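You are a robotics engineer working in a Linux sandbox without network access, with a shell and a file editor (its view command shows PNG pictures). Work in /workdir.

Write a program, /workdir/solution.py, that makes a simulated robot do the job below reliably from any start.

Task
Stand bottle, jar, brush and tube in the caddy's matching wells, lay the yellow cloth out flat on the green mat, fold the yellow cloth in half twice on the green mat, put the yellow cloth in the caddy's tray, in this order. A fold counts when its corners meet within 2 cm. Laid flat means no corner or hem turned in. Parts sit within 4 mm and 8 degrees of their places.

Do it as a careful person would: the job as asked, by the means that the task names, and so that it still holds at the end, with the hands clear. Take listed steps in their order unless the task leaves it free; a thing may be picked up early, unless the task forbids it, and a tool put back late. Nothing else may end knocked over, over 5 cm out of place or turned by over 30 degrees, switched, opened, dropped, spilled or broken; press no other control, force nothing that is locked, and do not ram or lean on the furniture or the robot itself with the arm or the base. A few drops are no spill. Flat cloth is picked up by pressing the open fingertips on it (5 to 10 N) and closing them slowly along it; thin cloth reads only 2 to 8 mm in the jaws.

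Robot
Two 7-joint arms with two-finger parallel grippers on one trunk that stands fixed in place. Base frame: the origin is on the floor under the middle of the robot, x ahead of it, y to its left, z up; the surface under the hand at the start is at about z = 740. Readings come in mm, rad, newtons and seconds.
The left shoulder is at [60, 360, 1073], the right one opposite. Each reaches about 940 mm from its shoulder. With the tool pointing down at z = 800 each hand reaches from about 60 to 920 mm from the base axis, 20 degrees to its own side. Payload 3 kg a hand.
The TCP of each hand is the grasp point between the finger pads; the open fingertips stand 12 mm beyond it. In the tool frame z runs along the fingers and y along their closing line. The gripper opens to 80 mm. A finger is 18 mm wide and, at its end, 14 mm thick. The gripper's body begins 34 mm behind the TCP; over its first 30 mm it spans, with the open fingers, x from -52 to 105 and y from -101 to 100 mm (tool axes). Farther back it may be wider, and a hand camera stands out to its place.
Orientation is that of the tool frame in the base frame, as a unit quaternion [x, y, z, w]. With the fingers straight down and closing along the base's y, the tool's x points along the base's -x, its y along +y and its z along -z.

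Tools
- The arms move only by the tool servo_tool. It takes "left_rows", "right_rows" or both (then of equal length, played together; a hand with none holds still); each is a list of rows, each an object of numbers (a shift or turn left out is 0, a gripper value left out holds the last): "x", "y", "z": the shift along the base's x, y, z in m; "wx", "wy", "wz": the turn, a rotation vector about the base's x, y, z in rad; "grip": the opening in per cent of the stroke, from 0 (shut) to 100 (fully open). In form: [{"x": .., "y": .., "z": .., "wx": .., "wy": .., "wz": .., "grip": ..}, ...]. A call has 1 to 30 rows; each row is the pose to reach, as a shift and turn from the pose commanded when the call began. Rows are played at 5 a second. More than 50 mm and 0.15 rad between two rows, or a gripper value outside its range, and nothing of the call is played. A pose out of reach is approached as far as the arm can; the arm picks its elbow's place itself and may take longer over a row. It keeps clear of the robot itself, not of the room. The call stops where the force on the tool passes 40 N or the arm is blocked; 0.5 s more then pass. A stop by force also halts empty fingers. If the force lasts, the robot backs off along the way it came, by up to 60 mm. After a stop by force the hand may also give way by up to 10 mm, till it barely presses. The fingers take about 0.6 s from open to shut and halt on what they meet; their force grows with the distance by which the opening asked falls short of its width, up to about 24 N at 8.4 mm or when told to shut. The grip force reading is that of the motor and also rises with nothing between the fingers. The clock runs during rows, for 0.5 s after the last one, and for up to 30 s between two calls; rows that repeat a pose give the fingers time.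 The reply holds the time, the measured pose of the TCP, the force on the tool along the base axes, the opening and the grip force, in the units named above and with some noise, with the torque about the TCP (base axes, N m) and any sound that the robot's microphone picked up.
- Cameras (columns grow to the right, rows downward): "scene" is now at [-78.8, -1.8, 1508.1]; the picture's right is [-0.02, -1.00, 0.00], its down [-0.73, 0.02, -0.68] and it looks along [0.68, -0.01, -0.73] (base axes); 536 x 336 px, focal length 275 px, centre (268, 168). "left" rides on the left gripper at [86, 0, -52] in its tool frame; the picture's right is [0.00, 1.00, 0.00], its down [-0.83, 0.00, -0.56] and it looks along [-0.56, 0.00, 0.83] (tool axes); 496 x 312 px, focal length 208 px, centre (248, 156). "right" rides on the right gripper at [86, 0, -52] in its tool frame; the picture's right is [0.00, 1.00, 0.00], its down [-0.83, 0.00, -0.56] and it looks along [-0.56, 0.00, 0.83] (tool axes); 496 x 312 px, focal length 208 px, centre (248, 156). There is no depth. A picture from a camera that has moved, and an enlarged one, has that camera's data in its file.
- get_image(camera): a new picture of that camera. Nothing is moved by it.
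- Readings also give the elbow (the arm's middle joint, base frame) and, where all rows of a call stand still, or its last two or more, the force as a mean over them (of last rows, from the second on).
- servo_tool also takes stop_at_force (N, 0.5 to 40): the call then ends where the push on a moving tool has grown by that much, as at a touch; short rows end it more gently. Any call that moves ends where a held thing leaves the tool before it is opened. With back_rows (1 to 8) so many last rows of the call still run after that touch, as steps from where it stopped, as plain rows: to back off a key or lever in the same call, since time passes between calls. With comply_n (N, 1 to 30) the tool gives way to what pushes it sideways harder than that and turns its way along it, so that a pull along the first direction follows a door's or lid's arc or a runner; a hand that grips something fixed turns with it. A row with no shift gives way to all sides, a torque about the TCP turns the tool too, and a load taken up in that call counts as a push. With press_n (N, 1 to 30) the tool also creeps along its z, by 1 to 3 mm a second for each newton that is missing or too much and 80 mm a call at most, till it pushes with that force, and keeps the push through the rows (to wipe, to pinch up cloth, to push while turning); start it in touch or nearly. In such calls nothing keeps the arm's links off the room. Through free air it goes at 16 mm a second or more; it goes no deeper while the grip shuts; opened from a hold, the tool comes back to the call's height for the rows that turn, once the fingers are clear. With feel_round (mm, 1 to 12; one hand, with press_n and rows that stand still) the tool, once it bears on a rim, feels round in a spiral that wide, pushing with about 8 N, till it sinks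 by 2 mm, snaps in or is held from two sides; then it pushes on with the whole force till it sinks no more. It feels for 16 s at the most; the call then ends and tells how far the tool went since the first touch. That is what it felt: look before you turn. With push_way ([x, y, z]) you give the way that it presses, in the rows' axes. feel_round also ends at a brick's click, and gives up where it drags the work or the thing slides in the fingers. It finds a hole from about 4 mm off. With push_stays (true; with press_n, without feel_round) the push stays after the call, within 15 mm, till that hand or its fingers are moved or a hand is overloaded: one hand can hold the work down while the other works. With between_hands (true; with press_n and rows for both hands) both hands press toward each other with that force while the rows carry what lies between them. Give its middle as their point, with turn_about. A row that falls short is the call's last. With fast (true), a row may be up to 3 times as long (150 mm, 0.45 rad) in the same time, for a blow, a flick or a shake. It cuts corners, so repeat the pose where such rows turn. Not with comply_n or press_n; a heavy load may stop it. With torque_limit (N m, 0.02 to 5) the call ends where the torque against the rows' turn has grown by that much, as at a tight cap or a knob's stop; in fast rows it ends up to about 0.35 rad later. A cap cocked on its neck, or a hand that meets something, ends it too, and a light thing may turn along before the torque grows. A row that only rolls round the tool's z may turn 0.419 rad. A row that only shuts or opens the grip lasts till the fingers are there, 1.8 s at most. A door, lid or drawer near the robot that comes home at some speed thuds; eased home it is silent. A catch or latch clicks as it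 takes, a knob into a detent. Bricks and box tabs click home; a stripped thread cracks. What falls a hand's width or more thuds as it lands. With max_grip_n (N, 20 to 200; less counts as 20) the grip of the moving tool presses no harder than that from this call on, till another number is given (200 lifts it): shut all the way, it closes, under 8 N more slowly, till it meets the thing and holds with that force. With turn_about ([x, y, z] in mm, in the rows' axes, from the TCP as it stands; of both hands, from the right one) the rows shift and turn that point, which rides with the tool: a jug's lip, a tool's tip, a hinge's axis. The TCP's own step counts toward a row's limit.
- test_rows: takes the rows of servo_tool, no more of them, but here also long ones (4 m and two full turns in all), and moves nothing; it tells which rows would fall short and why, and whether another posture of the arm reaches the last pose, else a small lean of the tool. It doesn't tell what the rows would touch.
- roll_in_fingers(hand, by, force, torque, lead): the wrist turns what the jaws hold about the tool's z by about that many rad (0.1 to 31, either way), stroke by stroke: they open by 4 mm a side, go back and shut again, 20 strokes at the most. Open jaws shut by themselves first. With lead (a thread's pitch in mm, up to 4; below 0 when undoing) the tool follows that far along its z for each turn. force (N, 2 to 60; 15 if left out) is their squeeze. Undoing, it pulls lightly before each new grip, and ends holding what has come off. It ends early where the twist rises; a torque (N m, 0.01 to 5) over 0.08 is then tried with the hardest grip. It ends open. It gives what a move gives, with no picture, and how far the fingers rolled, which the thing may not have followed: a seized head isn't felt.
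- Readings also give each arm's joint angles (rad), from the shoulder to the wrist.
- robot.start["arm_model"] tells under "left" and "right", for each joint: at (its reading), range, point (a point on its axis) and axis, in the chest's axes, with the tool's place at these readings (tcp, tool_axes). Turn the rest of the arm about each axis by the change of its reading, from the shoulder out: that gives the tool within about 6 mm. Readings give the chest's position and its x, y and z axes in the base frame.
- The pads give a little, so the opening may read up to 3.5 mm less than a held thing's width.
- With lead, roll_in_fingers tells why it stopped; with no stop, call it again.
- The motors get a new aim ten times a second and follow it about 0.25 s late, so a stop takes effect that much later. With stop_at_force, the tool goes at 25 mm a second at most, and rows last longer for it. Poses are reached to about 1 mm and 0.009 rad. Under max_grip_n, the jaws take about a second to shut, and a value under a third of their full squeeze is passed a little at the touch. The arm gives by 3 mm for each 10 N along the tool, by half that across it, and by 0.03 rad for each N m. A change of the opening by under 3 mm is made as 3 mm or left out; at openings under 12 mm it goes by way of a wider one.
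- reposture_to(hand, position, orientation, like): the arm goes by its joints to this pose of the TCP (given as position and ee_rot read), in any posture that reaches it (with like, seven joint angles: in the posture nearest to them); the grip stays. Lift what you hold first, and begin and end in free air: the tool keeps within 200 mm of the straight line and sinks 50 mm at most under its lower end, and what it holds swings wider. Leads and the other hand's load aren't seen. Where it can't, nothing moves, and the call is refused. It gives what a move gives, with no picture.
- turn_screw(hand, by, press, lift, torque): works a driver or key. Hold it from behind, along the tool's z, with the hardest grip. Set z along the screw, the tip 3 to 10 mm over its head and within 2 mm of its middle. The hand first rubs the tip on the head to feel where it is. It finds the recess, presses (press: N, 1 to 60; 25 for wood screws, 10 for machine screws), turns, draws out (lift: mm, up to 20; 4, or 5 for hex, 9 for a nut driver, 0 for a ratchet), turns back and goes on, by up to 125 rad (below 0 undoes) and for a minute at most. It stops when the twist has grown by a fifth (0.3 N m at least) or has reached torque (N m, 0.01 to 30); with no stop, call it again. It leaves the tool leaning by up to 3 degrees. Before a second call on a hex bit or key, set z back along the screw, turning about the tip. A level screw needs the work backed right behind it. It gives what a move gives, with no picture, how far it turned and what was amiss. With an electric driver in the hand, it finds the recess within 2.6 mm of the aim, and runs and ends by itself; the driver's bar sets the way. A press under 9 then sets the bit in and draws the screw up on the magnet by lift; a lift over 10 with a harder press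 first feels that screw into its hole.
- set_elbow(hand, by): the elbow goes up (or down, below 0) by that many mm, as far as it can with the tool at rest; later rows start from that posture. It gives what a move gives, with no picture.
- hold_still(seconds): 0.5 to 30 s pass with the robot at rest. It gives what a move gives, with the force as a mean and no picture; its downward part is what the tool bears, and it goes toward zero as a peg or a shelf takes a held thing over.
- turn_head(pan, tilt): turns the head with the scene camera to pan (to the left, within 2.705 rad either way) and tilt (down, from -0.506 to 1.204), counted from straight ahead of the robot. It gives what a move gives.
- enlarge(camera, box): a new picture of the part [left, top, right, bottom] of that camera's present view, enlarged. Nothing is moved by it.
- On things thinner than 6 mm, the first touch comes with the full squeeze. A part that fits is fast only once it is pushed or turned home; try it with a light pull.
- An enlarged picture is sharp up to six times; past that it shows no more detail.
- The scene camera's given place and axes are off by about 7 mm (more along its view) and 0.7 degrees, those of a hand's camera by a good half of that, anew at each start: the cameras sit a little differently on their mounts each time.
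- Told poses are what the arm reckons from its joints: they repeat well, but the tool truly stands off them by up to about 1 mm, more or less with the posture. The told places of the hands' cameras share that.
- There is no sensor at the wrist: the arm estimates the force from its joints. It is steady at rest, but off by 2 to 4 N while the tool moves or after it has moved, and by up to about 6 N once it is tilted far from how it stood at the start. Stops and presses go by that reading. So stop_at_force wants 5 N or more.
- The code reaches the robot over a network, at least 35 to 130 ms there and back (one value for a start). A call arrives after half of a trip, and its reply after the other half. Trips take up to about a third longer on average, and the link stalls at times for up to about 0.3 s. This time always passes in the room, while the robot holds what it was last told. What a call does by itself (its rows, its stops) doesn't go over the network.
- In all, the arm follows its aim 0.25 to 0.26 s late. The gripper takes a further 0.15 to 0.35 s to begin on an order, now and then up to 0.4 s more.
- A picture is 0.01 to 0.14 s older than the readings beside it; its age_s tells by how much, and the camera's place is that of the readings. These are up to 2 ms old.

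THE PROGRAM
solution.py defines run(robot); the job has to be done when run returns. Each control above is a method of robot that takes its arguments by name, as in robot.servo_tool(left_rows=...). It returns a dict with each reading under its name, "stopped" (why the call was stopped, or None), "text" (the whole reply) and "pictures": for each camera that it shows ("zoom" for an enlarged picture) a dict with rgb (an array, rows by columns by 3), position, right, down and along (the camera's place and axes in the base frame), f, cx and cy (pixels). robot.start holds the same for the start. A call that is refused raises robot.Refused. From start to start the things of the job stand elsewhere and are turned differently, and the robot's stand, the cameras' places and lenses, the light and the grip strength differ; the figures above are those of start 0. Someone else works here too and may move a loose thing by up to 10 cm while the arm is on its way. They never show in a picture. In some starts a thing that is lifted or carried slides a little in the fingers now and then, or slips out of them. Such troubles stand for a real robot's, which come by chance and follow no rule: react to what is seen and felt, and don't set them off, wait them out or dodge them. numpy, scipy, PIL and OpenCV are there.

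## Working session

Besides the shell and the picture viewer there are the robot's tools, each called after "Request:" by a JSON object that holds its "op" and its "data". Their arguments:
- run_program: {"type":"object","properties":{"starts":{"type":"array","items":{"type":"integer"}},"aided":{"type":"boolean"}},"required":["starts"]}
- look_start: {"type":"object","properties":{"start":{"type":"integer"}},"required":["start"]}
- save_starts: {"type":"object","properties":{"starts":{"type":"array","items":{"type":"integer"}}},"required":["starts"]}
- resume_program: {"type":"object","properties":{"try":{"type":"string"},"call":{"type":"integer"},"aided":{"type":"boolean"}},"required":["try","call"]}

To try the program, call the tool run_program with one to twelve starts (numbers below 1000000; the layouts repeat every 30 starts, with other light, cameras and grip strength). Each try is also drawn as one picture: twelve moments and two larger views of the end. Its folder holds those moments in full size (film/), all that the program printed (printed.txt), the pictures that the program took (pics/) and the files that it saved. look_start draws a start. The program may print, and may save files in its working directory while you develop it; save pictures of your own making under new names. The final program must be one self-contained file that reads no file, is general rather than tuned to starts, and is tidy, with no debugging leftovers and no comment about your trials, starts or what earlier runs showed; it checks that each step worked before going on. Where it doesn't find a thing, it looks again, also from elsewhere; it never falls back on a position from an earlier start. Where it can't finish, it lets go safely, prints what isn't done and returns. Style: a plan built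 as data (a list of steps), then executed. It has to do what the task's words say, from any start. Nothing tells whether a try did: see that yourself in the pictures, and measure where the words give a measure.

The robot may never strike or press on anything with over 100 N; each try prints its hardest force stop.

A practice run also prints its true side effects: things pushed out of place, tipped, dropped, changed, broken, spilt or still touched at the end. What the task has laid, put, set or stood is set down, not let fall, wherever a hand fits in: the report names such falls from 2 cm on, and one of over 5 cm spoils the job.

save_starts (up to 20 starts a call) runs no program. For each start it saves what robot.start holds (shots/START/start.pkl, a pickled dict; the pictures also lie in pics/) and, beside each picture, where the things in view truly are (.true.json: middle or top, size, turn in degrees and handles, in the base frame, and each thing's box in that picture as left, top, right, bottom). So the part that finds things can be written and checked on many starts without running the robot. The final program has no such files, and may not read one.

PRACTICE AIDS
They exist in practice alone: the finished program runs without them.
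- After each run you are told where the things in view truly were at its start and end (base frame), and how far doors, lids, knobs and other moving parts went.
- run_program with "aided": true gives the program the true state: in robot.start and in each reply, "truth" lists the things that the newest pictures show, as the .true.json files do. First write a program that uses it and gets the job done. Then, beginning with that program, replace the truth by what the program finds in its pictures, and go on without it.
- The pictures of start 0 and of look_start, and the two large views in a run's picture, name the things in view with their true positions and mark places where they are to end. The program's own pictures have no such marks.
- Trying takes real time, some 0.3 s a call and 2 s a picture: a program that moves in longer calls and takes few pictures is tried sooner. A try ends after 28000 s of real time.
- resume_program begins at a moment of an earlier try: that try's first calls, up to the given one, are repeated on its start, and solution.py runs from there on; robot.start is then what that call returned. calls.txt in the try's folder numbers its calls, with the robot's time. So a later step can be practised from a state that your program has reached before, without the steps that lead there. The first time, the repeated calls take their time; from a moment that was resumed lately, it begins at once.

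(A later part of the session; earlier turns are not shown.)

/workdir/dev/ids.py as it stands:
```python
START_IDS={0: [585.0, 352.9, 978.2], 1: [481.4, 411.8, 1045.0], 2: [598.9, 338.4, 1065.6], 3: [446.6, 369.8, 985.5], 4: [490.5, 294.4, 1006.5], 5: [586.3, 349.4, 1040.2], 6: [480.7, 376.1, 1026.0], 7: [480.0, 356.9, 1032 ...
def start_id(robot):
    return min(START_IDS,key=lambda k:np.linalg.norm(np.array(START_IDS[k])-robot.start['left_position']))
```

```bash
cd /workdir; cat src/60_fold.py; cat src/90_run.py
```

```text
# ---------------------------------------------------------------- spreading, folding and putting away the cloth

# Ways of the hands across the mat, as (v, height).
FLICK = [(-70, 300), (5, 300), (80, 300), (60, 290), (20, 170), (-30, 125), (-70, 90), (-105, 55)]
UP_OVER_THE_EDGE = [(-260, 90), (-215, 72), (-150, 50), (-45, 22)]
OVER_THE_EDGE = [(-235, 290), (-235, 110)]
ACROSS_AND_BACK = [(-215, 75), (-150, 55), (0, 70), (70, 65), (45, 90), (-10, 65), (-40, 22)]
MOST_THROWS = 5
LEAST_LACK = 8.0
BACK_DEPTH, BACK_GAP = 28.0, 10.0
INTO_THE_TRAY = [(175, 36), (145, 52), (70, 52), (10, 34), (-42, 26)]


class Folding(Holding):
    """All edges are laid towards the mat's near side, with the left hand at the caddy's end."""

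    def __init__(self, bench):
        super().__init__(bench)
        self.cloth = None
        self.throws, self.last = 0, None

    def lane(self, u):
        return Frame(self.bench.mat.at(u, 0), self.bench.mat.angle)

    def survey(self):
        """Looks for the cloth from above the mat, and from further along it where it does not show whole."""
        mat, sights = self.bench.mat, []
        self.bench.park(LEFT) if self.arms.span() > 320 else self.bench.park(*HANDS)
        for u, v in ((-130, -150), (-330, -150), (70, -120), (-130, -20), (-330, 0)):
            self.bench.travel({RIGHT: reaching(RIGHT, pose(mat.at(u, v, 330), mat.angle + np.pi / 2))})
            self.arms.unwind(RIGHT)
            with suppress(Setback):
                rough = Silhouette(self.cameras.look(RIGHT), mat.origin, 700)
                margins = rough.outline + 30 * unit(rough.outline - rough.middle)
                sights.append(Silhouette(self.cameras.look(RIGHT, margins), rough.middle, 300))
                if sights[-1].is_border.all():
                    break
        if not sights:
            raise Setback("the cloth is not in sight")
        self.cloth = max(sights, key=lambda cloth: (cloth.is_border.all(), cloth.area))
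        true_cloth(mat, "survey"); shape(self)  #D
        return self.cloth

    def edge(self, outward):
        """The tips at both ends of the edge that faces that way, each for its hand."""
        outline = self.cloth.outline
        return {hand: outline[np.argmax(outline @ (outward + SIDEWAYS[hand] * across(outward)))] for hand in HANDS}

    def is_whole(self, tips):
        """Whether the tips are the clean corners of a straight edge of full length."""
        edge = edge_between(tips)
        try:
            corners = np.array([self.cloth.corner(-edge.v, SIDEWAYS[hand] * edge.u) for hand in HANDS])
        except Setback:
            return False
        line = np.linspace(*corners, 15)[2:-2]
        is_straight = self.cloth.covers(line + 24 * edge.v).all() and not self.cloth.covers(line - 26 * edge.v).any()
        if self.cloth.area > 0.85 * SIDE ** 2:
            with suppress(Setback):
                square = self.cloth.quadrilateral()
                nearest = np.argmin(np.linalg.norm(square - corners[:, None], axis=2), axis=1)
                log(" square gaps", self.cloth.gaps(square[nearest]))  #D
                if self.cloth.gaps(square[nearest]).max() > 14:
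                    return False
        log(" whole", apart(*corners), self.cloth.gaps(corners), is_straight)  #D
        return is_straight and -48 < apart(*corners) - SIDE < 25 and self.cloth.gaps(corners).max() < 11

    def take_hem(self):
        """Pinches up the hem at some way from a corner, if it can where the cloth lies single."""
        choices = self.cloth.hem_pinches() + self.cloth.inner_pinches()
        pinches = list(islice(filter(None, (self.fitted(RIGHT, pinch) for pinch in choices)), 5))
        for number, pinch in enumerate(pinches):
            for deeper in (0, 18):
                pinch = replace(pinch, point=pinch.point - deeper * pinch.outward)
                self.bench.travel({RIGHT: reaching(RIGHT, pinch.pose(80))}, {RIGHT: pinch.opening})
                if not self.pinch({RIGHT: pinch}):
                    if self.arms.width(RIGHT) < SINGLE_PLEAT[1] or number >= min(3, len(pinches) - 1):
                        return
                    self.release(RIGHT)
                    break
        raise Setback("the cloth could not be pinched up")

    def trail_lowest_corner(self):
        """Lets the cloth hang from the right hand and draws its lowest corner out on the mat."""
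        start, top = self.arms.position(RIGHT), self.bench.mat.at(-270, 70, 420)
        self.held[RIGHT].lean = 0.0
        self.carry({RIGHT: [level(start, TABLE + 300), level(start, TABLE + 420)]})
        self.held[RIGHT].yaw = np.pi / 2
        self.carry({RIGHT: [top]})
        self.arms.rest(1.0)
        self.cameras.look("scene"); true_cloth(self.bench.mat, "hang")  #D
        self.carry({RIGHT: [top - way * LEFTWARD - drop * UP for way, drop in ((0, 60), (50, 110), (170, 205), (335, 290))]})
        return top - 100 * LEFTWARD

    def trail_next_corner(self):
        """Draws the cloth away from the robot between both hands, so that a corner next to the left one trails."""
        lane = Frame(self.bench.mat.at(-276, -136) + 170 * LEFTWARD, heading(-LEFTWARD))
        self.held[LEFT].yaw, self.held[LEFT].lean = -np.pi / 2, 0.0
        self.carry({hand: [self.arms.position(hand) + rise * UP, lane.at(u, 40, 300)]
                    for hand, rise, u in ((LEFT, 150, 0), (RIGHT, 60, 250))})
        span = self.stretch(420) - 10
        self.cameras.look("scene"); true_cloth(self.bench.mat, "curtain")  #D
        self.carry({hand: [lane.at(u, v, height) for v, height in ((0, 260), (30, 200), (160, 140))]
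                    for hand, u in ((LEFT, 0), (RIGHT, span))})
        self.held[LEFT].lean = 0.45
        self.carry({LEFT: [lane.at(0, 262, 48)], RIGHT: [lane.at(span, 262, 25)]})
        self.release(RIGHT)
        return lane.at(170, 90)

    def find_an_edge(self):
        """Ends with two neighbouring corners of the crumpled cloth in the hands."""
        self.take_hem()
        self.take_tip(LEFT, self.trail_lowest_corner(), LEFTWARD)
        self.take_tip(RIGHT, self.trail_next_corner(), -AHEAD)

    def hang(self, frame):
        """Lets the cloth hang taut between the hands, and gives their distance."""
        self.swing_round(frame)
        return self.stretch(280) - 6

    def trail_side(self):
        """Draws the held edge towards the caddy, so that the side at the right hand trails along the near side."""
        mat = self.bench.mat

        def station(u, turn, span):
            return Frame(mat.at(u, -138) - span / 2 * towards(mat.angle - turn), mat.angle - turn)

        span = self.hang(station(80, 0.7, 230))
        self.arms.rest(1.0)
        self.cameras.look("scene"); true_cloth(self.bench.mat, "preside")  #D
        self.lead([(station(u, turn, span), height)
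                   for u, turn, height in ((55, 0.75, 240), (-60, 1.1, 130), (-165, 1.5, 45), (-208, 1.62, 20))], span, 25)
        self.unpinch()

    def throw_flat(self, tips):
        """Takes an edge, swings the opposite one out and lets the cloth settle."""
        lane = self.lane(-125)
        self.take_edge(tips)
        span = self.hang(Frame(lane.at(0, -50), lane.angle))
        self.flick(abreast(lane, span, FLICK))
        self.carry(abreast(lane, span, [(-122, 20)]), step=20)
        self.unpinch()

    def turn_over(self, tips):
        """Draws the cloth up over the table's edge with its other face on top, and lays the held end back on it."""
        lane = self.lane(-130)
        self.take_edge(tips)
        span = self.hang(Frame(lane.at(0, -120), lane.angle))
        self.carry(abreast(lane, span, OVER_THE_EDGE))
        self.carry(abreast(lane, span, ACROSS_AND_BACK), step=25)
        self.unpinch()

    def smooth_across(self, outward, shares):
        """Strokes the cloth out along lines that run like the edge which faces that way, wherever it is too narrow."""
        edge, cloth = edge_between(self.edge(outward)), self.cloth
        extent, steps = edge.local(cloth.outline)[:, 1].max(), np.arange(-80.0, SIDE + 80)
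        for share in shares:
            line = Frame(edge.at(0, 38 + share * (extent - 76)), edge.angle)
            tracks = [steps[cloth.covers(line.at(steps, v))] for v in (-26, 0, 26)]
            left, right = np.array([track[[0, -1]] for track in tracks if len(track) > 100]).T
            lack = SIDE - (right - left).min()
            log(" line", share, left, right, lack)  #D
            if lack > LEAST_LACK:
                for hand, here, there in ((LEFT, left, right), (RIGHT, right, left)):
                    sign = SIDEWAYS[hand]
                    start = sign * ((sign * here).min() - 60)
                    end = sign * min((sign * here).max() + lack + 4, (sign * here).min() + 60)
                    anchors = [line.at(there[1] + sign * inset, v) for v in (0, -40, -80) for inset in (35, 65, 95, 125)]
                    self.stroke(hand, line, start, end, [point for point in anchors if cloth.covers(circle(point, 15)).all()])

    def smooth(self):
        log("ACT iron")  #D
        self.bench.park(RIGHT)
        self.smooth_across(-self.bench.mat.v, (0, 0.5, 1))
        self.smooth_across(-self.bench.mat.u, (0,))

    def spread(self):
        log("ACT spread")  #D
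        self.find_an_edge()
        self.trail_side()
        self.throws = 0

    def throw_near_edge(self):
        log("ACT near")  #D
        self.throw_flat(self.edge(-self.bench.mat.v))

    def throw_side(self):
        log("ACT side")  #D
        self.throw_flat(self.edge(-self.bench.mat.u))

    def throw_turned_over(self):
        """Brings the far corners near with their other face on top, where they can be stroked out."""
        log("ACT flip")  #D
        self.turn_over(self.edge(-self.bench.mat.v))
        self.survey()
        self.bench.park(RIGHT)
        self.smooth_across(-self.bench.mat.v, (0,))
        self.survey()
        self.throw_near_edge()

    def has_far_corner_turned_in(self):
        with suppress(Setback):
            return self.cloth.gaps(self.corners(self.cloth)[2:]).max() > 13
        return True

    def next_move(self):
        """What brings the cloth nearer to lying flat, from how it lies and what was done last."""
        openness = self.cloth.area / SIDE ** 2
        if self.last in (self.throw_near_edge, self.throw_side, self.throw_turned_over) and openness > 0.7:
            return self.smooth
        if self.throws >= MOST_THROWS:
            return self.spread
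        if self.last == self.smooth and openness > 0.8:
            is_stuck = self.has_far_corner_turned_in() and self.throws % 2
            return self.throw_turned_over if is_stuck else self.throw_side
        if openness > 0.4 and self.is_whole(self.edge(-self.bench.mat.v)):
            return self.throw_near_edge
        return self.spread

    def lay_out(self):
        move, self.last = self.next_move(), None
        self.throws += 1 if move != self.smooth else 0
        move()
        self.last = move

    def corners(self, cloth):
        """The corners, from the near one at the caddy's end on, counterclockwise."""
        corners = cloth.quadrilateral()
        return np.roll(corners, -np.argmin(corners @ (self.bench.mat.u + self.bench.mat.v)), 0)

    def crease(self, grasp, quarter_turns):
        """The frame of a line that halves the cloth, and the pinches on its ends."""
        corners = np.roll(self.corners(self.cloth), quarter_turns, 0)
        ends = {LEFT: (corners[0] + corners[3]) / 2, RIGHT: (corners[1] + corners[2]) / 2}
        return edge_between(ends), {hand: grasp.pinch(hand, edge_between(ends), ends[hand]) for hand in HANDS}

    def fold(self, grasp, quarter_turns):
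        """Lifts the crease, so that the halves hang back to back, and draws them up over the table's edge together."""
        lane = self.lane(-161)
        crease, pinches = self.crease(grasp, quarter_turns)

        def aim(hand, pinch, attempt):
            cloth = self.look(hand, pinch.point, 200)
            corners = [cloth.corner(sign * crease.v, SIDEWAYS[hand] * crease.u) for sign in (-1, 1)]
            return replace(grasp.pinch(hand, crease, np.mean(corners, 0)), opening=grasp.opening + 3 * attempt)

        self.throws, self.last = MOST_THROWS, None
        self.take(pinches, 160, aim, widths=grasp.widths)
        span = self.arms.span()
        self.carry({hand: [level(self.arms.position(hand), TABLE + 175)] for hand in HANDS}, step=20)
        self.cameras.look("scene"); true_cloth(self.bench.mat, "lifted")  #D
        self.lead(arc(self.held_edge(), Frame(lane.at(0, UP_OVER_THE_EDGE[0][0]), lane.angle), 175), span, 15, grasp.carried)
        self.cameras.look("scene"); true_cloth(self.bench.mat, "preedge")  #D
        self.carry(abreast(lane, span, UP_OVER_THE_EDGE), step=20)
        self.cameras.look("scene"); true_cloth(self.bench.mat, "drawn")  #D
        self.wipe_off(lane.v)

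    def take_back(self):
        """Holds the packet down with one finger, and sweeps its back up against it with the other."""
        def astride_back(cloth, attempt=0):
            _, _, right, left = self.corners(cloth)
            back = Frame((left + right) / 2, heading(right - left))
            depth = BACK_DEPTH + 3 * attempt
            return Pinch(back.at(0, (BACK_GAP - depth) / 2), back.v, depth + BACK_GAP, back.angle)

        def aim(hand, pinch, attempt):
            self.arms.shift([hand], -45 * towards(pinch.yaw))
            return astride_back(self.look(hand, pinch.point, 200), attempt)

        self.take({RIGHT: astride_back(self.cloth)}, 170, aim, self.scoop, (DOUBLE_PLEAT[0], STROKE))

    def put_away(self):
        """Takes the packet by its back, turns it on the mat and draws it over the rim into the tray."""
        self.bench.survey_caddy()
        self.bench.park(LEFT)
        self.take_back()
        tray, held, start = self.bench.caddy, self.held[RIGHT], self.arms.position(RIGHT)
        turn = arc(Frame(start - 50 * held.outward, held.yaw), Frame(tray.at(240, -8), tray.angle + np.pi / 2), 28)
        self.arms.move({RIGHT: [reaching(RIGHT, pose(frame.at(0, 50, height), frame.angle)) for frame, height in turn]},
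                       step=15, gently=True)
        self.cameras.look("scene"); true_cloth(self.bench.mat, "turned")  #D
        held.yaw, held.lean, held.outward = turn[-1][0].angle, 0.0, -tray.u
        self.carry({RIGHT: [tray.at(u, -8, height) for u, height in INTO_THE_TRAY]}, step=15)
        self.cameras.look("scene"); true_cloth(self.bench.mat, "drawn")  #D
        self.wipe_off(-tray.u, 20)

    def expect(self, length, width, slack):
        """Looks whether the cloth lies on the mat as a rectangle of that size, and gives its corners."""
        corners = self.survey().quadrilateral()
        sides = np.sort(np.linalg.norm(corners - np.roll(corners, 1, 0), axis=1))
        if np.abs(sides - [width, width, length, length]).max() > slack:
            raise Setback(f"the sides of the cloth measure {', '.join(f'{side:.0f}' for side in sides)} mm")
        if self.cloth.strays(corners) > slack - 2:
            raise Setback("a hem of the cloth is out of line")
        if not self.bench.is_over_mat(corners, 12):
            raise Setback("the cloth does not lie wholly on the mat")
        return corners

    def check_flat(self):
        corners = self.expect(SIDE, SIDE, 16)
        tips = np.array([self.cloth.tip(corner - self.cloth.middle) for corner in corners])
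        gaps, sharpness = self.cloth.gaps(corners), self.cloth.sharpness(tips)
        log(" sharp", sharpness * 100)  #D
        if ((gaps > 15) | (sharpness < np.where(gaps > 9, 0.66, 0.645))).any():
            raise Setback("a corner of the cloth is turned in")
        if self.cloth.area < 0.97 * SIDE ** 2:
            raise Setback("the cloth lies in pleats")
        self.fitted_together(self.crease(LONG_CREASE, 0)[1])

    def check_half(self):
        self.survey(); close_ups(self, RIGHT, 0); close_ups(self, RIGHT, 1)  #D
        self.expect(SIDE, SIDE / 2, 24)
        self.fitted_together(self.crease(SHORT_CREASE, 1)[1])

    def check_quarter(self):
        self.expect(SIDE / 2, SIDE / 2, 28)
        close_ups(self, RIGHT, 1)  #D

    def check_put_away(self):
        tray = self.bench.caddy
        self.bench.park(*HANDS)
        self.bench.travel({LEFT: pose(tray.at(0, -20, 240), tray.angle + np.pi / 2)})
        rough = Silhouette(self.cameras.look(LEFT), tray.origin, 300, height=FLOOR + 4)
        margins = rough.outline + 30 * unit(rough.outline - rough.middle)
        self.cloth = Silhouette(self.cameras.look(LEFT, margins), rough.middle, 300, height=FLOOR + 4)
        true_cloth(tray, "intray"); shape(self); self.cameras.look(LEFT, circle(self.cloth.tip(tray.u - tray.v), 45)); self.cameras.look(LEFT, circle(self.cloth.tip(tray.u + tray.v), 45))  #D
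        if np.abs(tray.local(self.cloth.outline)).max() > TRAY_HALF:
            raise Setback("the cloth does not lie within the tray")


# ---------------------------------------------------------------- the plan

TIME_LIMIT = 3000.0


@dataclass
class Step:
    """Both act and check raise a Setback where something is amiss."""
    name: str
    act: Callable
    check: Callable
    tries: int
    builds_on_last: bool = False


def make_plan(bench, stowing, folding):
    return [
        Step("find the mat, the caddy and the items", bench.look_round, bench.survey_caddy, 4),
        *[Step(f"stand the {item.name} in its well", partial(stowing.stand, item), partial(stowing.check, item),
               tries=12, builds_on_last=item is not ITEMS[0]) for item in ITEMS],
        Step("find the cloth", bench.survey_mat, folding.survey, 3),
        Step("lay the cloth out flat on the mat", folding.lay_out, folding.check_flat, 120),
        Step("fold the cloth in half", partial(folding.fold, LONG_CREASE, 0), folding.check_half, 10, builds_on_last=True),
        Step("fold the cloth in half again", partial(folding.fold, SHORT_CREASE, 1), folding.check_quarter, 8, builds_on_last=True),
        Step("put the cloth in the tray", folding.put_away, folding.check_put_away, 6, builds_on_last=True),
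        Step("leave all items in their wells", stowing.restore, partial(stowing.check, ITEMS[-1]), 6),
    ]


def succeeds(robot, name, *actions):
    try:
        for action in actions:
            action()
    except (Setback, robot.Refused) as trouble:
        setback(name, trouble)  #D
        return False
    return True


def execute(robot, plan, arms, recover):
    """Works through the plan. After a setback it goes back to the last step whose result is still there."""
    index = 0
    while index < len(plan) and plan[index].tries > 0 and arms.readings["time"] < TIME_LIMIT:
        step = plan[index]
        step.tries -= 1
        if succeeds(robot, step.name, step.act):
            if succeeds(robot, step.name, step.check):
                done(step.name, arms)  #D
                index += 1
                continue
        else:
            succeeds(robot, "let go", recover)
            if not step.builds_on_last and succeeds(robot, step.name, step.check):
                index += 1
                continue
        while plan[index].builds_on_last and not succeeds(robot, plan[index - 1].name, plan[index - 1].check):
            index -= 1
    return plan[index:]


def run(robot):
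    robot = prepare(robot)  #D
    bench = Bench(robot)
    stowing, folding = Stowing(bench), Folding(bench)
    plan = make_plan(bench, stowing, folding)
    plan = trimmed(plan, bench, folding)  #D
    left_over = execute(robot, plan, bench.arms, folding.let_go)
    succeeds(robot, "let go", folding.let_go)
    print("Not done: " + "; ".join(step.name for step in left_over) if left_over else "All is done.")
```

```bash
cd /workdir; cat src/40_shape.py; cat src/20_see.py
```

```text
# ---------------------------------------------------------------- the cloth's outline

SIDE = 292.0
HEM_INSET = 4.0
SIDEWAYS = {LEFT: -1.0, RIGHT: 1.0}


def across(direction):
    return np.cross(UP, direction)


@dataclass
class Pinch:
    """Where the jaws close on the cloth, the way out of it from there, and how the hand stands for that."""
    point: np.ndarray
    outward: np.ndarray
    opening: float
    yaw: float
    lean: float = 0.0

    def pose(self, height, point=None):
        return pose(level(self.point if point is None else point, TABLE + height), self.yaw, self.lean, self.yaw)


@dataclass(frozen=True)
class Grasp:
    """How both hands take the corners of an edge. The slant turns their pleats from along the edge out of it."""
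    slant: float
    inset: float        # from the sides
    depths: tuple       # from the edge, of the left and the right hand
    opening: float
    leans: tuple        # of the left and the right hand, apart
    more_lean: tuple = (0.0, 0.0)
    widths: tuple = (0.7, 5.5)  # that the jaws read on a tidy pleat

    @property
    def carried(self):
        """The grasp as it is while the hands turn about each other."""
        return replace(self, leans=np.add(self.leans, self.more_lean))

    def pinch(self, hand, edge, corner, deeper=0.0):
        """The edge is a frame with u from the left corner to the right one. The hand's camera stands outside."""
        sideways, index = SIDEWAYS[hand] * edge.u, HANDS.index(hand)
        outward = np.sin(self.slant) * sideways - np.cos(self.slant) * edge.v
        yaw = heading(np.sin(self.slant) * edge.v - np.cos(self.slant) * sideways)
        point = corner - (self.inset + deeper * np.tan(self.slant)) * sideways + (self.depths[index] + deeper) * edge.v
        return Pinch(point, outward, self.opening + deeper, yaw, self.leans[index])


class Silhouette:
    """The yellow cloth as one picture shows it, redrawn on the table."""

    def __init__(self, view, near, half=520, cell=1.0, height=2.0):
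        self.grid, self.height = Grid(Frame(near, 0.0), half, cell), height
        points = self.grid.points(height)
        red, blue = view.tones[..., 1], view.tones[..., 2]
        yellow = view.sample(np.where(red < 0.55, red - blue, 0) * (1 - view.hidden), points) > 0.6
        self.mask = ndimage.binary_fill_holes(largest_patch(ndimage.binary_opening(yellow, np.ones((3, 3)))))
        self.area = self.mask.sum() * cell ** 2
        if self.area < 400:
            raise Setback("the cloth is not in sight")
        contours, _ = cv2.findContours(self.mask.astype(np.uint8), cv2.RETR_EXTERNAL, cv2.CHAIN_APPROX_NONE)
        cells = max(contours, key=len)[:, 0]
        self.outline = self.grid.place(cells, height)
        self.is_border = ndimage.binary_erosion(view.shows(points), iterations=4)[cells[:, 1], cells[:, 0]]
        self.inside = points[self.mask]
        self.middle = self.inside.mean(0)

    def covers(self, points):
        cells = (self.grid.frame.local(points) - self.grid.steps[0]) / self.grid.cell
        return ndimage.map_coordinates(self.mask, [cells[..., 1], cells[..., 0]], order=0)

    def tip(self, direction):
        """The point of the outline that lies farthest that way."""
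        index = np.argmax(self.outline @ direction)
        if not self.is_border[index]:
            raise Setback("the end of the cloth is out of sight")
        return self.outline[index]

    def corner(self, outward, sideways):
        """Where the two edges that face these ways meet, from their last centimetres."""
        tip = self.tip(outward + sideways)
        along, aside = (self.outline - tip) @ outward, (self.outline - tip) @ sideways
        front = along[(aside < -6) & (aside > -36) & (along > -25) & self.is_border]
        side = aside[(along < -6) & (along > -36) & (aside > -25) & self.is_border]
        if min(len(front), len(side)) < 5:
            raise Setback("a corner of the cloth is out of shape")
        return tip + np.percentile(front, 60) * outward + np.percentile(side, 60) * sideways

    def sharpness(self, points):
        """How much of the ground around each point is bare: a half on an edge, three quarters on a corner."""
        disc = np.vstack([circle(np.zeros(3), radius) for radius in (8, 16, 24, 32)])
        return 1 - self.covers(points[:, None] + disc).mean(1)

    def hem_pinches(self, opening=42.0, offset=66.0):
        """Pinches on the outline, some way clockwise from its tips; first those by sharp tips near the right arm."""
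        sharpness = ndimage.gaussian_filter1d(self.sharpness(self.outline), 2, mode="wrap")
        peaks = sharpness == ndimage.maximum_filter1d(sharpness, int(60 / self.grid.cell), mode="wrap")
        ranked = []
        for index in np.flatnonzero(peaks):
            onward = np.roll(self.outline, -index, 0)
            stretch = onward[:1 + np.argmax(np.linalg.norm(onward - self.outline[index], axis=1) > offset)]
            ring = circle(stretch[-1], 22)
            if len(stretch) > 20 and 0.2 < self.covers(ring).mean() < 0.8:
                outward = unit(stretch[-1] - ring[self.covers(ring)].mean(0))
                bend = np.abs((stretch - stretch[0]) @ across(unit(stretch[-1] - stretch[0]))).max()
                pinch = Pinch(stretch[-1] - HEM_INSET * outward, outward, opening, heading(outward) % np.pi - np.pi / 2)
                ranked.append((sharpness[index] - bend / 150 - apart(pinch.point, SHOULDER[RIGHT]) / 1500, pinch))
        return [pinch for _, pinch in sorted(ranked, key=lambda entry: -entry[0])]

    def inner_pinches(self, opening=42.0):
        """Pinches well within the outline, in all directions; first those near the right arm."""
        depth = ndimage.distance_transform_edt(self.mask)[self.mask] * self.grid.cell
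        points = self.inside[depth > min(25, depth.max() - 5)]
        points = points[np.argsort(np.linalg.norm(points - SHOULDER[RIGHT], axis=1))[::len(points) // 6 + 1]]
        return [Pinch(point, across(towards(yaw)), opening, yaw)
                for point in points for yaw in bearing(RIGHT, point) + np.array([0.0, 0.8, -0.8, 1.6])]

    def corner_pinch(self, tip, opening, overlap):
        """A pinch astride the tip, as near to it as each finger finds so much cloth to stand on."""
        outward = unit(tip - self.inside[np.linalg.norm(self.inside - tip, axis=1) < 55].mean(0))
        sideways = np.arange(-45.0, 46.0)
        for depth in np.arange(20, opening / 2 + overlap + 16):
            chord = sideways[self.covers(tip - depth * outward + sideways[:, None] * across(outward))]
            if len(chord) >= opening + 2 * overlap:
                break
        middle = np.clip(chord.mean(), -8, 8) if len(chord) else 0.0
        return Pinch(tip - depth * outward + middle * across(outward), outward, opening, heading(-outward))

    def quadrilateral(self):
        """The corners, counterclockwise, in which four straight lines along the outline meet."""
        outline = self.outline[:, :2]
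        corners = cv2.boxPoints(cv2.minAreaRect(outline.astype(np.float32))).astype(float)
        corners = corners[np.argsort([heading(corner - self.middle[:2]) for corner in corners])]
        for reach in (30, 10):
            lines = []
            for a, b in zip(corners, np.roll(corners, -1, 0)):
                along, off = turned(outline - a, -heading(b - a)).T
                near = outline[(np.abs(along / apart(a, b) - 0.5) < 0.36) & (np.abs(off) < reach)]
                if len(near) < 20:
                    raise Setback("the cloth has no four straight edges")
                dx, dy, x, y = cv2.fitLine(near.astype(np.float32), cv2.DIST_HUBER, 0, 0.01, 0.01).ravel()
                lines.append(np.cross([x, y, 1], [x + dx, y + dy, 1]))
            meetings = np.cross(np.roll(lines, 1, 0), lines)
            corners = meetings[:, :2] / meetings[:, 2:]
        return np.c_[corners, np.full(4, TABLE + self.height)]

    def strays(self, corners):
        """How far the outline strays from the quadrilateral."""
        polygon = corners[:, :2].astype(np.float32)
        return max(abs(cv2.pointPolygonTest(polygon, (float(x), float(y)), True)) for x, y, _ in self.outline[::3])

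    def gaps(self, corners):
        """How far the outline stays from each corner."""
        return np.linalg.norm(self.outline - corners[:, None], axis=2).min(1)


# ---------------------------------------------------------------- the things and how they look

# A tone gives the three figures of View.tones in the shade and in the light, and their spread.
GREEN = (-1.1, -0.55, -0.18), (-0.8, -0.55, -0.18), (0.75, 0.17, 0.15)
SLATE = (-0.55, -0.06, 0.08), (-0.35, -0.06, 0.08), (0.2, 0.04, 0.04)
BLUE = (-1.4, -0.3, 0.36), (-0.6, -0.44, 0.52), (0.45, 0.09, 0.09)
MILKY = (-0.9, -0.015, 0.0), (0.15, -0.01, 0.03), (0.25, 0.03, 0.03)
AMBER = (-1.6, 0.22, -0.18), (-0.85, 0.39, -0.7), (0.35, 0.06, 0.09)
CHARCOAL = (-1.9, 0.0, 0.05), (-1.0, -0.03, 0.07), (0.25, 0.045, 0.045)
RED = (-1.5, 0.85, 0.04), (-0.7, 1.0, -0.05), (0.4, 0.22, 0.1)
BRISTLE = (-2.0, 0.16, -0.17), (-1.0, 0.17, -0.18), (0.3, 0.06, 0.07)
PALE_BLUE = (-1.0, -0.28, 0.17), (0.05, -0.22, 0.15), (0.3, 0.06, 0.04)
WHITE = (-0.5, -0.03, 0.04), (0.25, -0.01, 0.03), (0.2, 0.03, 0.03)

FLOOR, RIM = 4.0, 22.0
TRAY_HALF = 108.5
CADDY_MIDDLE, CADDY_HALF = (0.0, 35.0), (110.0, 145.0)
LEAST_SCORE, GOOD_SCORE = 0.045, 0.17
ROUND = np.linspace(0, 2 * np.pi, 48, endpoint=False)


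@dataclass(frozen=True)
class Item:
    """A round thing. Heights count from its foot; its well is given in the tray's frame."""
    name: str
    parts: tuple        # (lower height, upper height, radius, tone), the most telling part first
    grip_height: float
    side_grips: tuple   # the heights at which it can be gripped while it lies
    sway: float         # let go with this tilt, it settles upright
    well: tuple
    well_radius: float
    well_score: float   # what its top scores at least when it stands in its well

    @property
    def height(self):
        return max(part[1] for part in self.parts)

    @property
    def radius(self):
        return max(part[2] for part in self.parts)

    @property
    def top(self):
        """The item with its highest part alone."""
        return replace(self, parts=(max(self.parts, key=lambda part: part[1]),))


BOTTLE = Item("bottle", ((73, 88, 10.3, BLUE), (0, 64, 18.0, MILKY)),
              62, (54, 42, 28), 0.14, (-83.0, 145.0), 21.6, 0.36)
JAR = Item("jar", ((0, 33, 21.5, AMBER), (33, 43, 22.0, CHARCOAL)),
           40, (32, 24, 16), 0.42, (-19.2, 145.0), 25.7, 0.45)
BRUSH = Item("brush", ((0, 43, 13.8, RED), (52, 78, 12.0, BRISTLE)),
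             44, (35, 24, 14), 0.14, (41.6, 145.0), 17.7, 0.42)
TUBE = Item("tube", ((0, 23, 10.7, PALE_BLUE), (23, 57, 10.7, PALE_BLUE), (57, 69, 11.0, WHITE)),
            66, (57, 46, 32, 18), 0.05, (90.6, 145.0), 14.3, 0.28)
ITEMS = (BOTTLE, JAR, BRUSH, TUBE)


def circle(centre, radius):
    return np.asarray(centre, float) + radius * np.stack([np.cos(ROUND), np.sin(ROUND), 0 * ROUND], -1)[:, :len(centre)]


@dataclass
class Body:
    """An item where it stands or lies, and how well the pictures bear that out."""
    item: Item
    foot: np.ndarray
    axis: np.ndarray
    score: float = 1.0

    def at(self, height):
        return self.foot + height * self.axis

    @property
    def middle(self):
        return self.at(self.item.height / 2)

    @property
    def tilt(self):
        return float(np.arccos(np.clip(self.axis[2], -1, 1)))

    @property
    def stands(self):
        """Whether it stands upright on the table or the caddy's floor."""
        return self.tilt < 0.01 and self.foot[2] < TABLE + (FLOOR + RIM) / 2

    @cached_property
    def outline(self):
        turn = Rotation.from_rotvec(self.tilt * np.cross(UP, towards(heading(self.axis))))
        return self.foot + turn.apply(np.vstack([circle(height * UP, radius)[::3]
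                                                 for *ends, radius, _ in self.item.parts for height in ends]))

    @property
    def bottom(self):
        return self.outline[:, 2].min() - TABLE

    def distance(self, points):
        along = (points - self.foot) @ self.axis
        aside = np.linalg.norm(np.cross(points - self.foot, self.axis), axis=-1)
        return min(np.max([aside - radius, -along, along - min(high + 9, self.item.height)], 0).min()
                   for _, high, radius, _ in self.item.parts)

    def carried(self, start, end):
        """Where it gets to in a hand that goes from one pose to the other."""
        turn = rotation(end) * rotation(start).inv()
        return Body(self.item, end[:3] + turn.apply(self.foot - start[:3]), turn.apply(self.axis))


def best_cell(score):
    """The column and row of the highest score, and that score."""
    row, column = np.unravel_index(np.argmax(score), score.shape)
    return (column, row), float(score[row, column])


def find_mat(view):
    """The frame of the mat, with u along its length to the robot's right, and its half length and width."""
    grid = Grid(Frame(np.array([700.0, 0.0]), 0.0), 800, 2.0)
    green = ndimage.binary_opening(view.sample(view.likeness(GREEN), grid.points(0)) > 0.1, np.ones((3, 3)))
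    patch = largest_patch(ndimage.binary_closing(green, np.ones((5, 5))))
    if patch.sum() * grid.cell ** 2 < 1e5:
        raise Setback("the green mat is not in sight")
    middle, size, degrees = cv2.minAreaRect(np.argwhere(patch)[:, ::-1].astype(np.float32))
    angle = np.radians(degrees) + (np.pi / 2 if size[1] > size[0] else 0)
    return Frame(grid.place(middle), angle % np.pi - np.pi), np.sort(size)[::-1] * grid.cell / 2


def spot_caddy(view, near):
    """Roughly where the caddy's grey floor shows."""
    grid = Grid(Frame(near, 0.0), 750, 5.0)
    cell, _ = best_cell(cv2.blur(view.sample(view.likeness(SLATE), grid.points(FLOOR)), (35, 35)))
    return grid.place(cell)


def rim_lines(view, grid):
    """Thin light lines at the height of the caddy's rims."""
    points = grid.points(RIM)
    light = view.sample(np.ascontiguousarray(view.tones[..., 0]), points)
    lines = cv2.GaussianBlur(light, (0, 0), 0.6 / grid.cell) - cv2.GaussianBlur(light, (0, 0), 2.5 / grid.cell)
    return np.tanh(lines / 0.12) * ndimage.binary_erosion(view.shows(points), iterations=int(3 / grid.cell))


def caddy_rims():
    side = np.linspace(-TRAY_HALF, TRAY_HALF, 48)
    edges = [np.c_[side, np.full(48, sign * TRAY_HALF)] for sign in (-1, 1)]
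    return np.vstack(edges + [edge[:, ::-1] for edge in edges] + [circle(i.well, i.well_radius) for i in ITEMS])


def turned(points, angle):
    return points @ np.array([[np.cos(angle), np.sin(angle)], [-np.sin(angle), np.cos(angle)]])


def line_strength(lines, grid, points):
    cells = (points - grid.steps[0]) / grid.cell
    return ndimage.map_coordinates(lines, [cells[:, 1], cells[:, 0]], order=1).mean()


def climb(score, start, steps):
    simplex = np.vstack([start, start + np.diag(steps)])
    result = optimize.minimize(lambda x: -score(x), start, method="Nelder-Mead",
                               options={"initial_simplex": simplex, "xatol": 0.002, "fatol": 1e-4})
    return result.x, -result.fun


def find_caddy(view, near):
    """The frame of the caddy's tray, with v towards the wells."""
    grid, rims = Grid(Frame(near, 0.0), 400, 1.0), caddy_rims()
    lines = rim_lines(view, grid)
    broad = cv2.resize(cv2.GaussianBlur(np.maximum(lines, 0), (0, 0), 1.5), (267, 267), interpolation=cv2.INTER_AREA)
    broad -= cv2.GaussianBlur(broad, (0, 0), 3)
    guesses = []
    for angle in np.radians(np.arange(0, 360, 1.5)):
        kernel = np.zeros((141, 141), np.float32)
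        cells = np.round(turned(rims, angle) / 3 + 70).astype(int)
        np.add.at(kernel, (cells[:, 1], cells[:, 0]), 1.0)
        cell, score = best_cell(cv2.filter2D(broad, -1, kernel, borderType=cv2.BORDER_CONSTANT))
        guesses.append((score, 3.0 * cell[0] - 399, 3.0 * cell[1] - 399, angle))
    fits = [climb(lambda x: line_strength(lines, grid, turned(rims, x[2]) + x[:2]), np.array(guess[1:]), [1.5, 1.5, 0.01])
            for guess in sorted(guesses)[-6:]]
    (u, v, angle), strength = max(fits, key=lambda fit: fit[1])
    log("caddy", u, v, angle, strength)  #D
    if strength < 0.17:
        raise Setback("the caddy is not in sight")
    return Frame(grid.frame.at(u, v), wrapped(angle))


def find_well(view, item, caddy, bodies):
    """The middle of the item's well, from the rims around it that the bodies leave in sight."""
    for body in bodies:
        view.hide(body.outline)
    grid = Grid(Frame(caddy.at(*item.well), caddy.angle), 130, 0.5)
    lines = rim_lines(view, grid)
    rims = caddy_rims() - item.well
    rims = rims[np.linalg.norm(rims, axis=1) < 105]
    shown = view.shows(grid.frame.at(*rims.T[:, None], RIM)).mean()
    start = max((np.array([u, v, 0.0]) for u in range(-8, 9) for v in range(-8, 9)),
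                key=lambda x: line_strength(lines, grid, rims + x[:2]))
    fit, strength = climb(lambda x: line_strength(lines, grid, turned(rims, x[2]) + x[:2]), start, [0.5, 0.5, 0.01])
    log("well", item.name, fit, strength, shown)  #D
    if strength < 0.42 * shown:
        raise Setback(f"the well of the {item.name} is not where it was")
    return grid.frame.at(*fit[:2], FLOOR)


class Finder:
    """Finds an item in pictures by its tones and edges. A guess is the item's middle followed by its axis."""

    def __init__(self, item, views):
        self.item, self.views = item, views
        self.fits = [[np.minimum(1.5 * view.likeness(tone), 1) * (1 - view.hidden) for *_, tone in item.parts]
                     for view in views]
        self.faces, edges = [], []
        ring = circle(np.zeros(3), 1.0)
        for low, high, radius, _ in item.parts:
            face = [(radius * way + h * UP, way) for way in ring[[-8, -4, 0, 4, 8]] for h in np.linspace(low + 2, high - 2, 5)]
            edges += [(radius * way + h * UP, way, 0 * UP) for way in ring[12::24] for h in np.arange(low + 2, high, 6)]
            for end, outward in ((0, -UP), (item.height, UP)):
                if end in (low, high):
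                    face += [(share * radius * way + end * UP, outward * 2 * radius / (high - low))
                             for way in ring[::6] for share in (0.45, 0.85)]
                    edges += [(radius * way + end * UP, way, outward) for way in ring[::3]]
            self.faces.append(np.swapaxes(face, 0, 1))
        self.edges = np.swapaxes(edges, 0, 1)

    def anywhere(self, near, half):
        """The item as it stands or lies about that place."""
        rng = np.random.default_rng(0)
        low, high, *_ = self.item.parts[0]
        peaks, axes = self._peaks(near, half), unit(rng.normal(size=(6000, 3)))
        middles = (rng.choice(peaks, len(axes), p=[0.6, 0.25, 0.15]) + axes * (self.item.height - low - high) / 2
                   + rng.normal(size=axes.shape) * self.item.radius / 2.5)
        free = self._improve(np.c_[middles, axes], [5, 5, 5, 0.25, 0.25, 0.25])
        guesses = [self._upright_guesses(near, 160), self._upright_guesses(peaks[0], 30), np.r_[free.middle, UP]]
        upright = self._improve(np.vstack(guesses), [4, 4, 4, 0, 0, 0])
        log(" found", self.item.name, free.middle, round(np.degrees(free.tilt)), round(np.degrees(heading(free.axis))), free.score, "up", upright.foot, upright.score / free.score, true(self.item.name))  #D
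        return upright if upright.score > 0.88 * free.score else free

    def standing(self, foot):
        """The item, to a millimetre, by its edges alone, if it stands within a centimetre of that foot."""
        grid = Grid(Frame(foot, 0.0), 10, 0.4)
        middles = grid.points(foot[2] - TABLE + self.item.height / 2).reshape(-1, 3)
        contrast = self._shares(np.c_[middles, np.tile(UP, (len(middles), 1))])[-1]
        cell, _ = best_cell(ndimage.gaussian_filter(contrast.reshape(len(grid.steps), -1), 1.5))
        body = Body(self.item, grid.place(cell, foot[2] - TABLE), UP)
        log(" stands", self.item.name, body.middle, self._scores(np.r_[body.middle, UP][None])[0], true(self.item.name))  #D
        return replace(body, score=self._scores(np.r_[body.middle, UP][None])[0])

    def fills(self, well):
        """Whether the item shows upright in that well."""
        log(" fills", self.item.name, self._scores(self._upright_guesses(well, 5, 1.0)).max(), true(self.item.name))  #D
        return self._scores(self._upright_guesses(well, 5, 1.0)).max() > self.item.well_score

    def _upright_guesses(self, near, half, cell=5.0):
        middles = Grid(Frame(near, 0.0), half, cell).points(FLOOR + self.item.height / 2).reshape(-1, 3)
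        return np.c_[middles, np.tile(UP, (len(middles), 1))]

    def _peaks(self, near, half):
        """The three places in the room where all pictures show most of the first part's tone."""
        grid, heights = Grid(Frame(near, 0.0), half, 4.0), np.arange(8, 112, 6)
        room = np.array([cv2.GaussianBlur(sum(view.sample(fits[0], grid.points(height))
                                              for view, fits in zip(self.views, self.fits)), (0, 0), self.item.parts[0][2] / 8)
                         for height in heights])
        peaks = np.argwhere(room == ndimage.maximum_filter(room, 9))
        peaks = peaks[np.argsort(-room[tuple(peaks.T)])[:3]]
        return grid.place(peaks[:, :0:-1], heights[peaks[:, 0]])

    def _improve(self, guesses, spread):
        """Varies the best guesses less and less; gives the body of the very best one."""
        rng = np.random.default_rng(0)
        for share in 0.75 ** np.arange(10):
            best = guesses[np.argsort(-self._scores(guesses))[:24]]
            guesses = np.vstack([best, np.repeat(best, 20, 0) + share * rng.normal(0, spread, (20 * len(best), 6))])
            guesses[:, 3:] = unit(guesses[:, 3:])
        scores = self._scores(guesses)
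        middle, axis = guesses[np.argmax(scores)].reshape(2, 3)
        return Body(self.item, middle - self.item.height / 2 * axis, axis, scores.max())

    def _scores(self, guesses):
        middles, axes = guesses[:, :3], guesses[:, 3:]
        telling, *others, edges = self._shares(guesses)
        bottoms = (middles[:, 2] - TABLE - np.abs(axes[:, 2]) * self.item.height / 2
                   - np.hypot(axes[:, 0], axes[:, 1]) * self.item.radius)
        resting = np.exp(-np.abs(bottoms - np.clip(bottoms, -6, RIM + 4)) / 20)
        return (telling + 0.2) ** 0.7 * np.prod(np.add(others, 0.2), 0) ** 0.5 * edges ** 1.5 * resting

    def _shares(self, guesses):
        sums = sum(self._evidence(view, fits, guesses[:, :3], guesses[:, 3:]) for view, fits in zip(self.views, self.fits))
        return sums[:, 0] / (sums[:, 1] + 1e-6)

    def _evidence(self, view, fits, middles, axes):
        """For each part's tone and for the edges: what speaks for each guess in one picture, and how much could."""
        feet, eye = (middles - self.item.height / 2 * axes)[:, None], unit(view.position - middles)
        side = unit(np.cross(axes, eye))
        frames = np.stack([np.cross(side, axes), side, axes], 1)
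        facing = (frames @ eye[..., None])[..., 0]
        evidence = []
        for (points, normals), fit in zip(self.faces, fits):
            weights, points = np.maximum(facing @ normals.T, 0), feet + points @ frames
            evidence.append((weights * view.sample(fit, points), weights * (0.3 + 0.7 * view.shows(points))))
        points, sideways, endways = self.edges
        weights, points = (facing @ sideways.T) * (facing @ endways.T) <= 0, feet + points @ frames
        step = max(1.0, 1.3 * np.linalg.norm(view.position - middles[0]) / view.focal) * unit(sideways + endways) @ frames
        change = (view.sample(view.tones, points + step) - view.sample(view.tones, points - step)) * [1, 2, 2]
        contrast, shown = np.minimum(np.linalg.norm(change, axis=-1), 1) ** 0.5, view.shows(points)
        evidence.append((weights * shown * contrast, weights * (0.3 + 0.7 * shown)))
        return np.array([np.sum(pair, -1) for pair in evidence])
```

```bash
cd /workdir; cat dev/build.sh dev/x_cloth.py; ls dev runs 2>/dev/null | head -120
```

```text
#!/bin/bash
# dev/build.sh [extra.py]: dev build (with logging);  dev/build.sh final : clean build
cd /workdir
if [ "$1" = final ]; then cat src/*.py | grep -v '#D$' > solution.py
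else cat src/*.py dev/dbg.py dev/ids.py "$@" > solution.py; fi
python -m py_compile solution.py
TIME_LIMIT=1000; LOOPS=3
dev:
air.py
arms.py
base0.py
build.sh
callof.py
chain.py
dbg.py
ed.py
f1.py
f2.py
first.py
hand.py
ids.py
ik.py
last.sh
lay.py
lib1.py
lib2.py
mock.py
mock_script.py
mock_script_full.py
off.py
old
pads.py
pushed.py
sets.py
sheet.py
si.py
stub.py
sum.py
throws.py
tucks.py
tz.py
vc.py
vo.py
vs.py
vt.py
vv.py
x_cloth.py
x_data.py
x_drop.py
x_flat.py
x_fold2.py
x_gap.py
x_iron.py
x_items.py
x_lib.py
x_reach.py
x_rub.py
x_shake.py
x_tray.py
x_unfold.py

runs:
003_start0
004_start0
005_start0
006_start0
006_start2
006_start4
006_start5
007_start0
007_start10
007_start2
007_start4
007_start5
007_start9
008_start0
008_start10
008_start2
008_start4
008_start5
008_start9
009_start0
009_start2
009_start5
010_start0
010_start2
010_start4
010_start5
010_start9
011_start0
011_start2
011_start4
011_start9
012_start0
013_start0
014_start0
015_start0
015_start1
015_start10
015_start17
015_start24
015_start3
015_start5
015_start8
016_start0
016_start1
016_start2
016_start8
017_start0
017_start1
017_start4
017_start5
017_start8
017_start9
018_start0
018_start1
018_start10
018_start11
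018_start12
018_start14
018_start8
018_start9
019_start0
019_start1
019_start10
019_start11
019_start12
```

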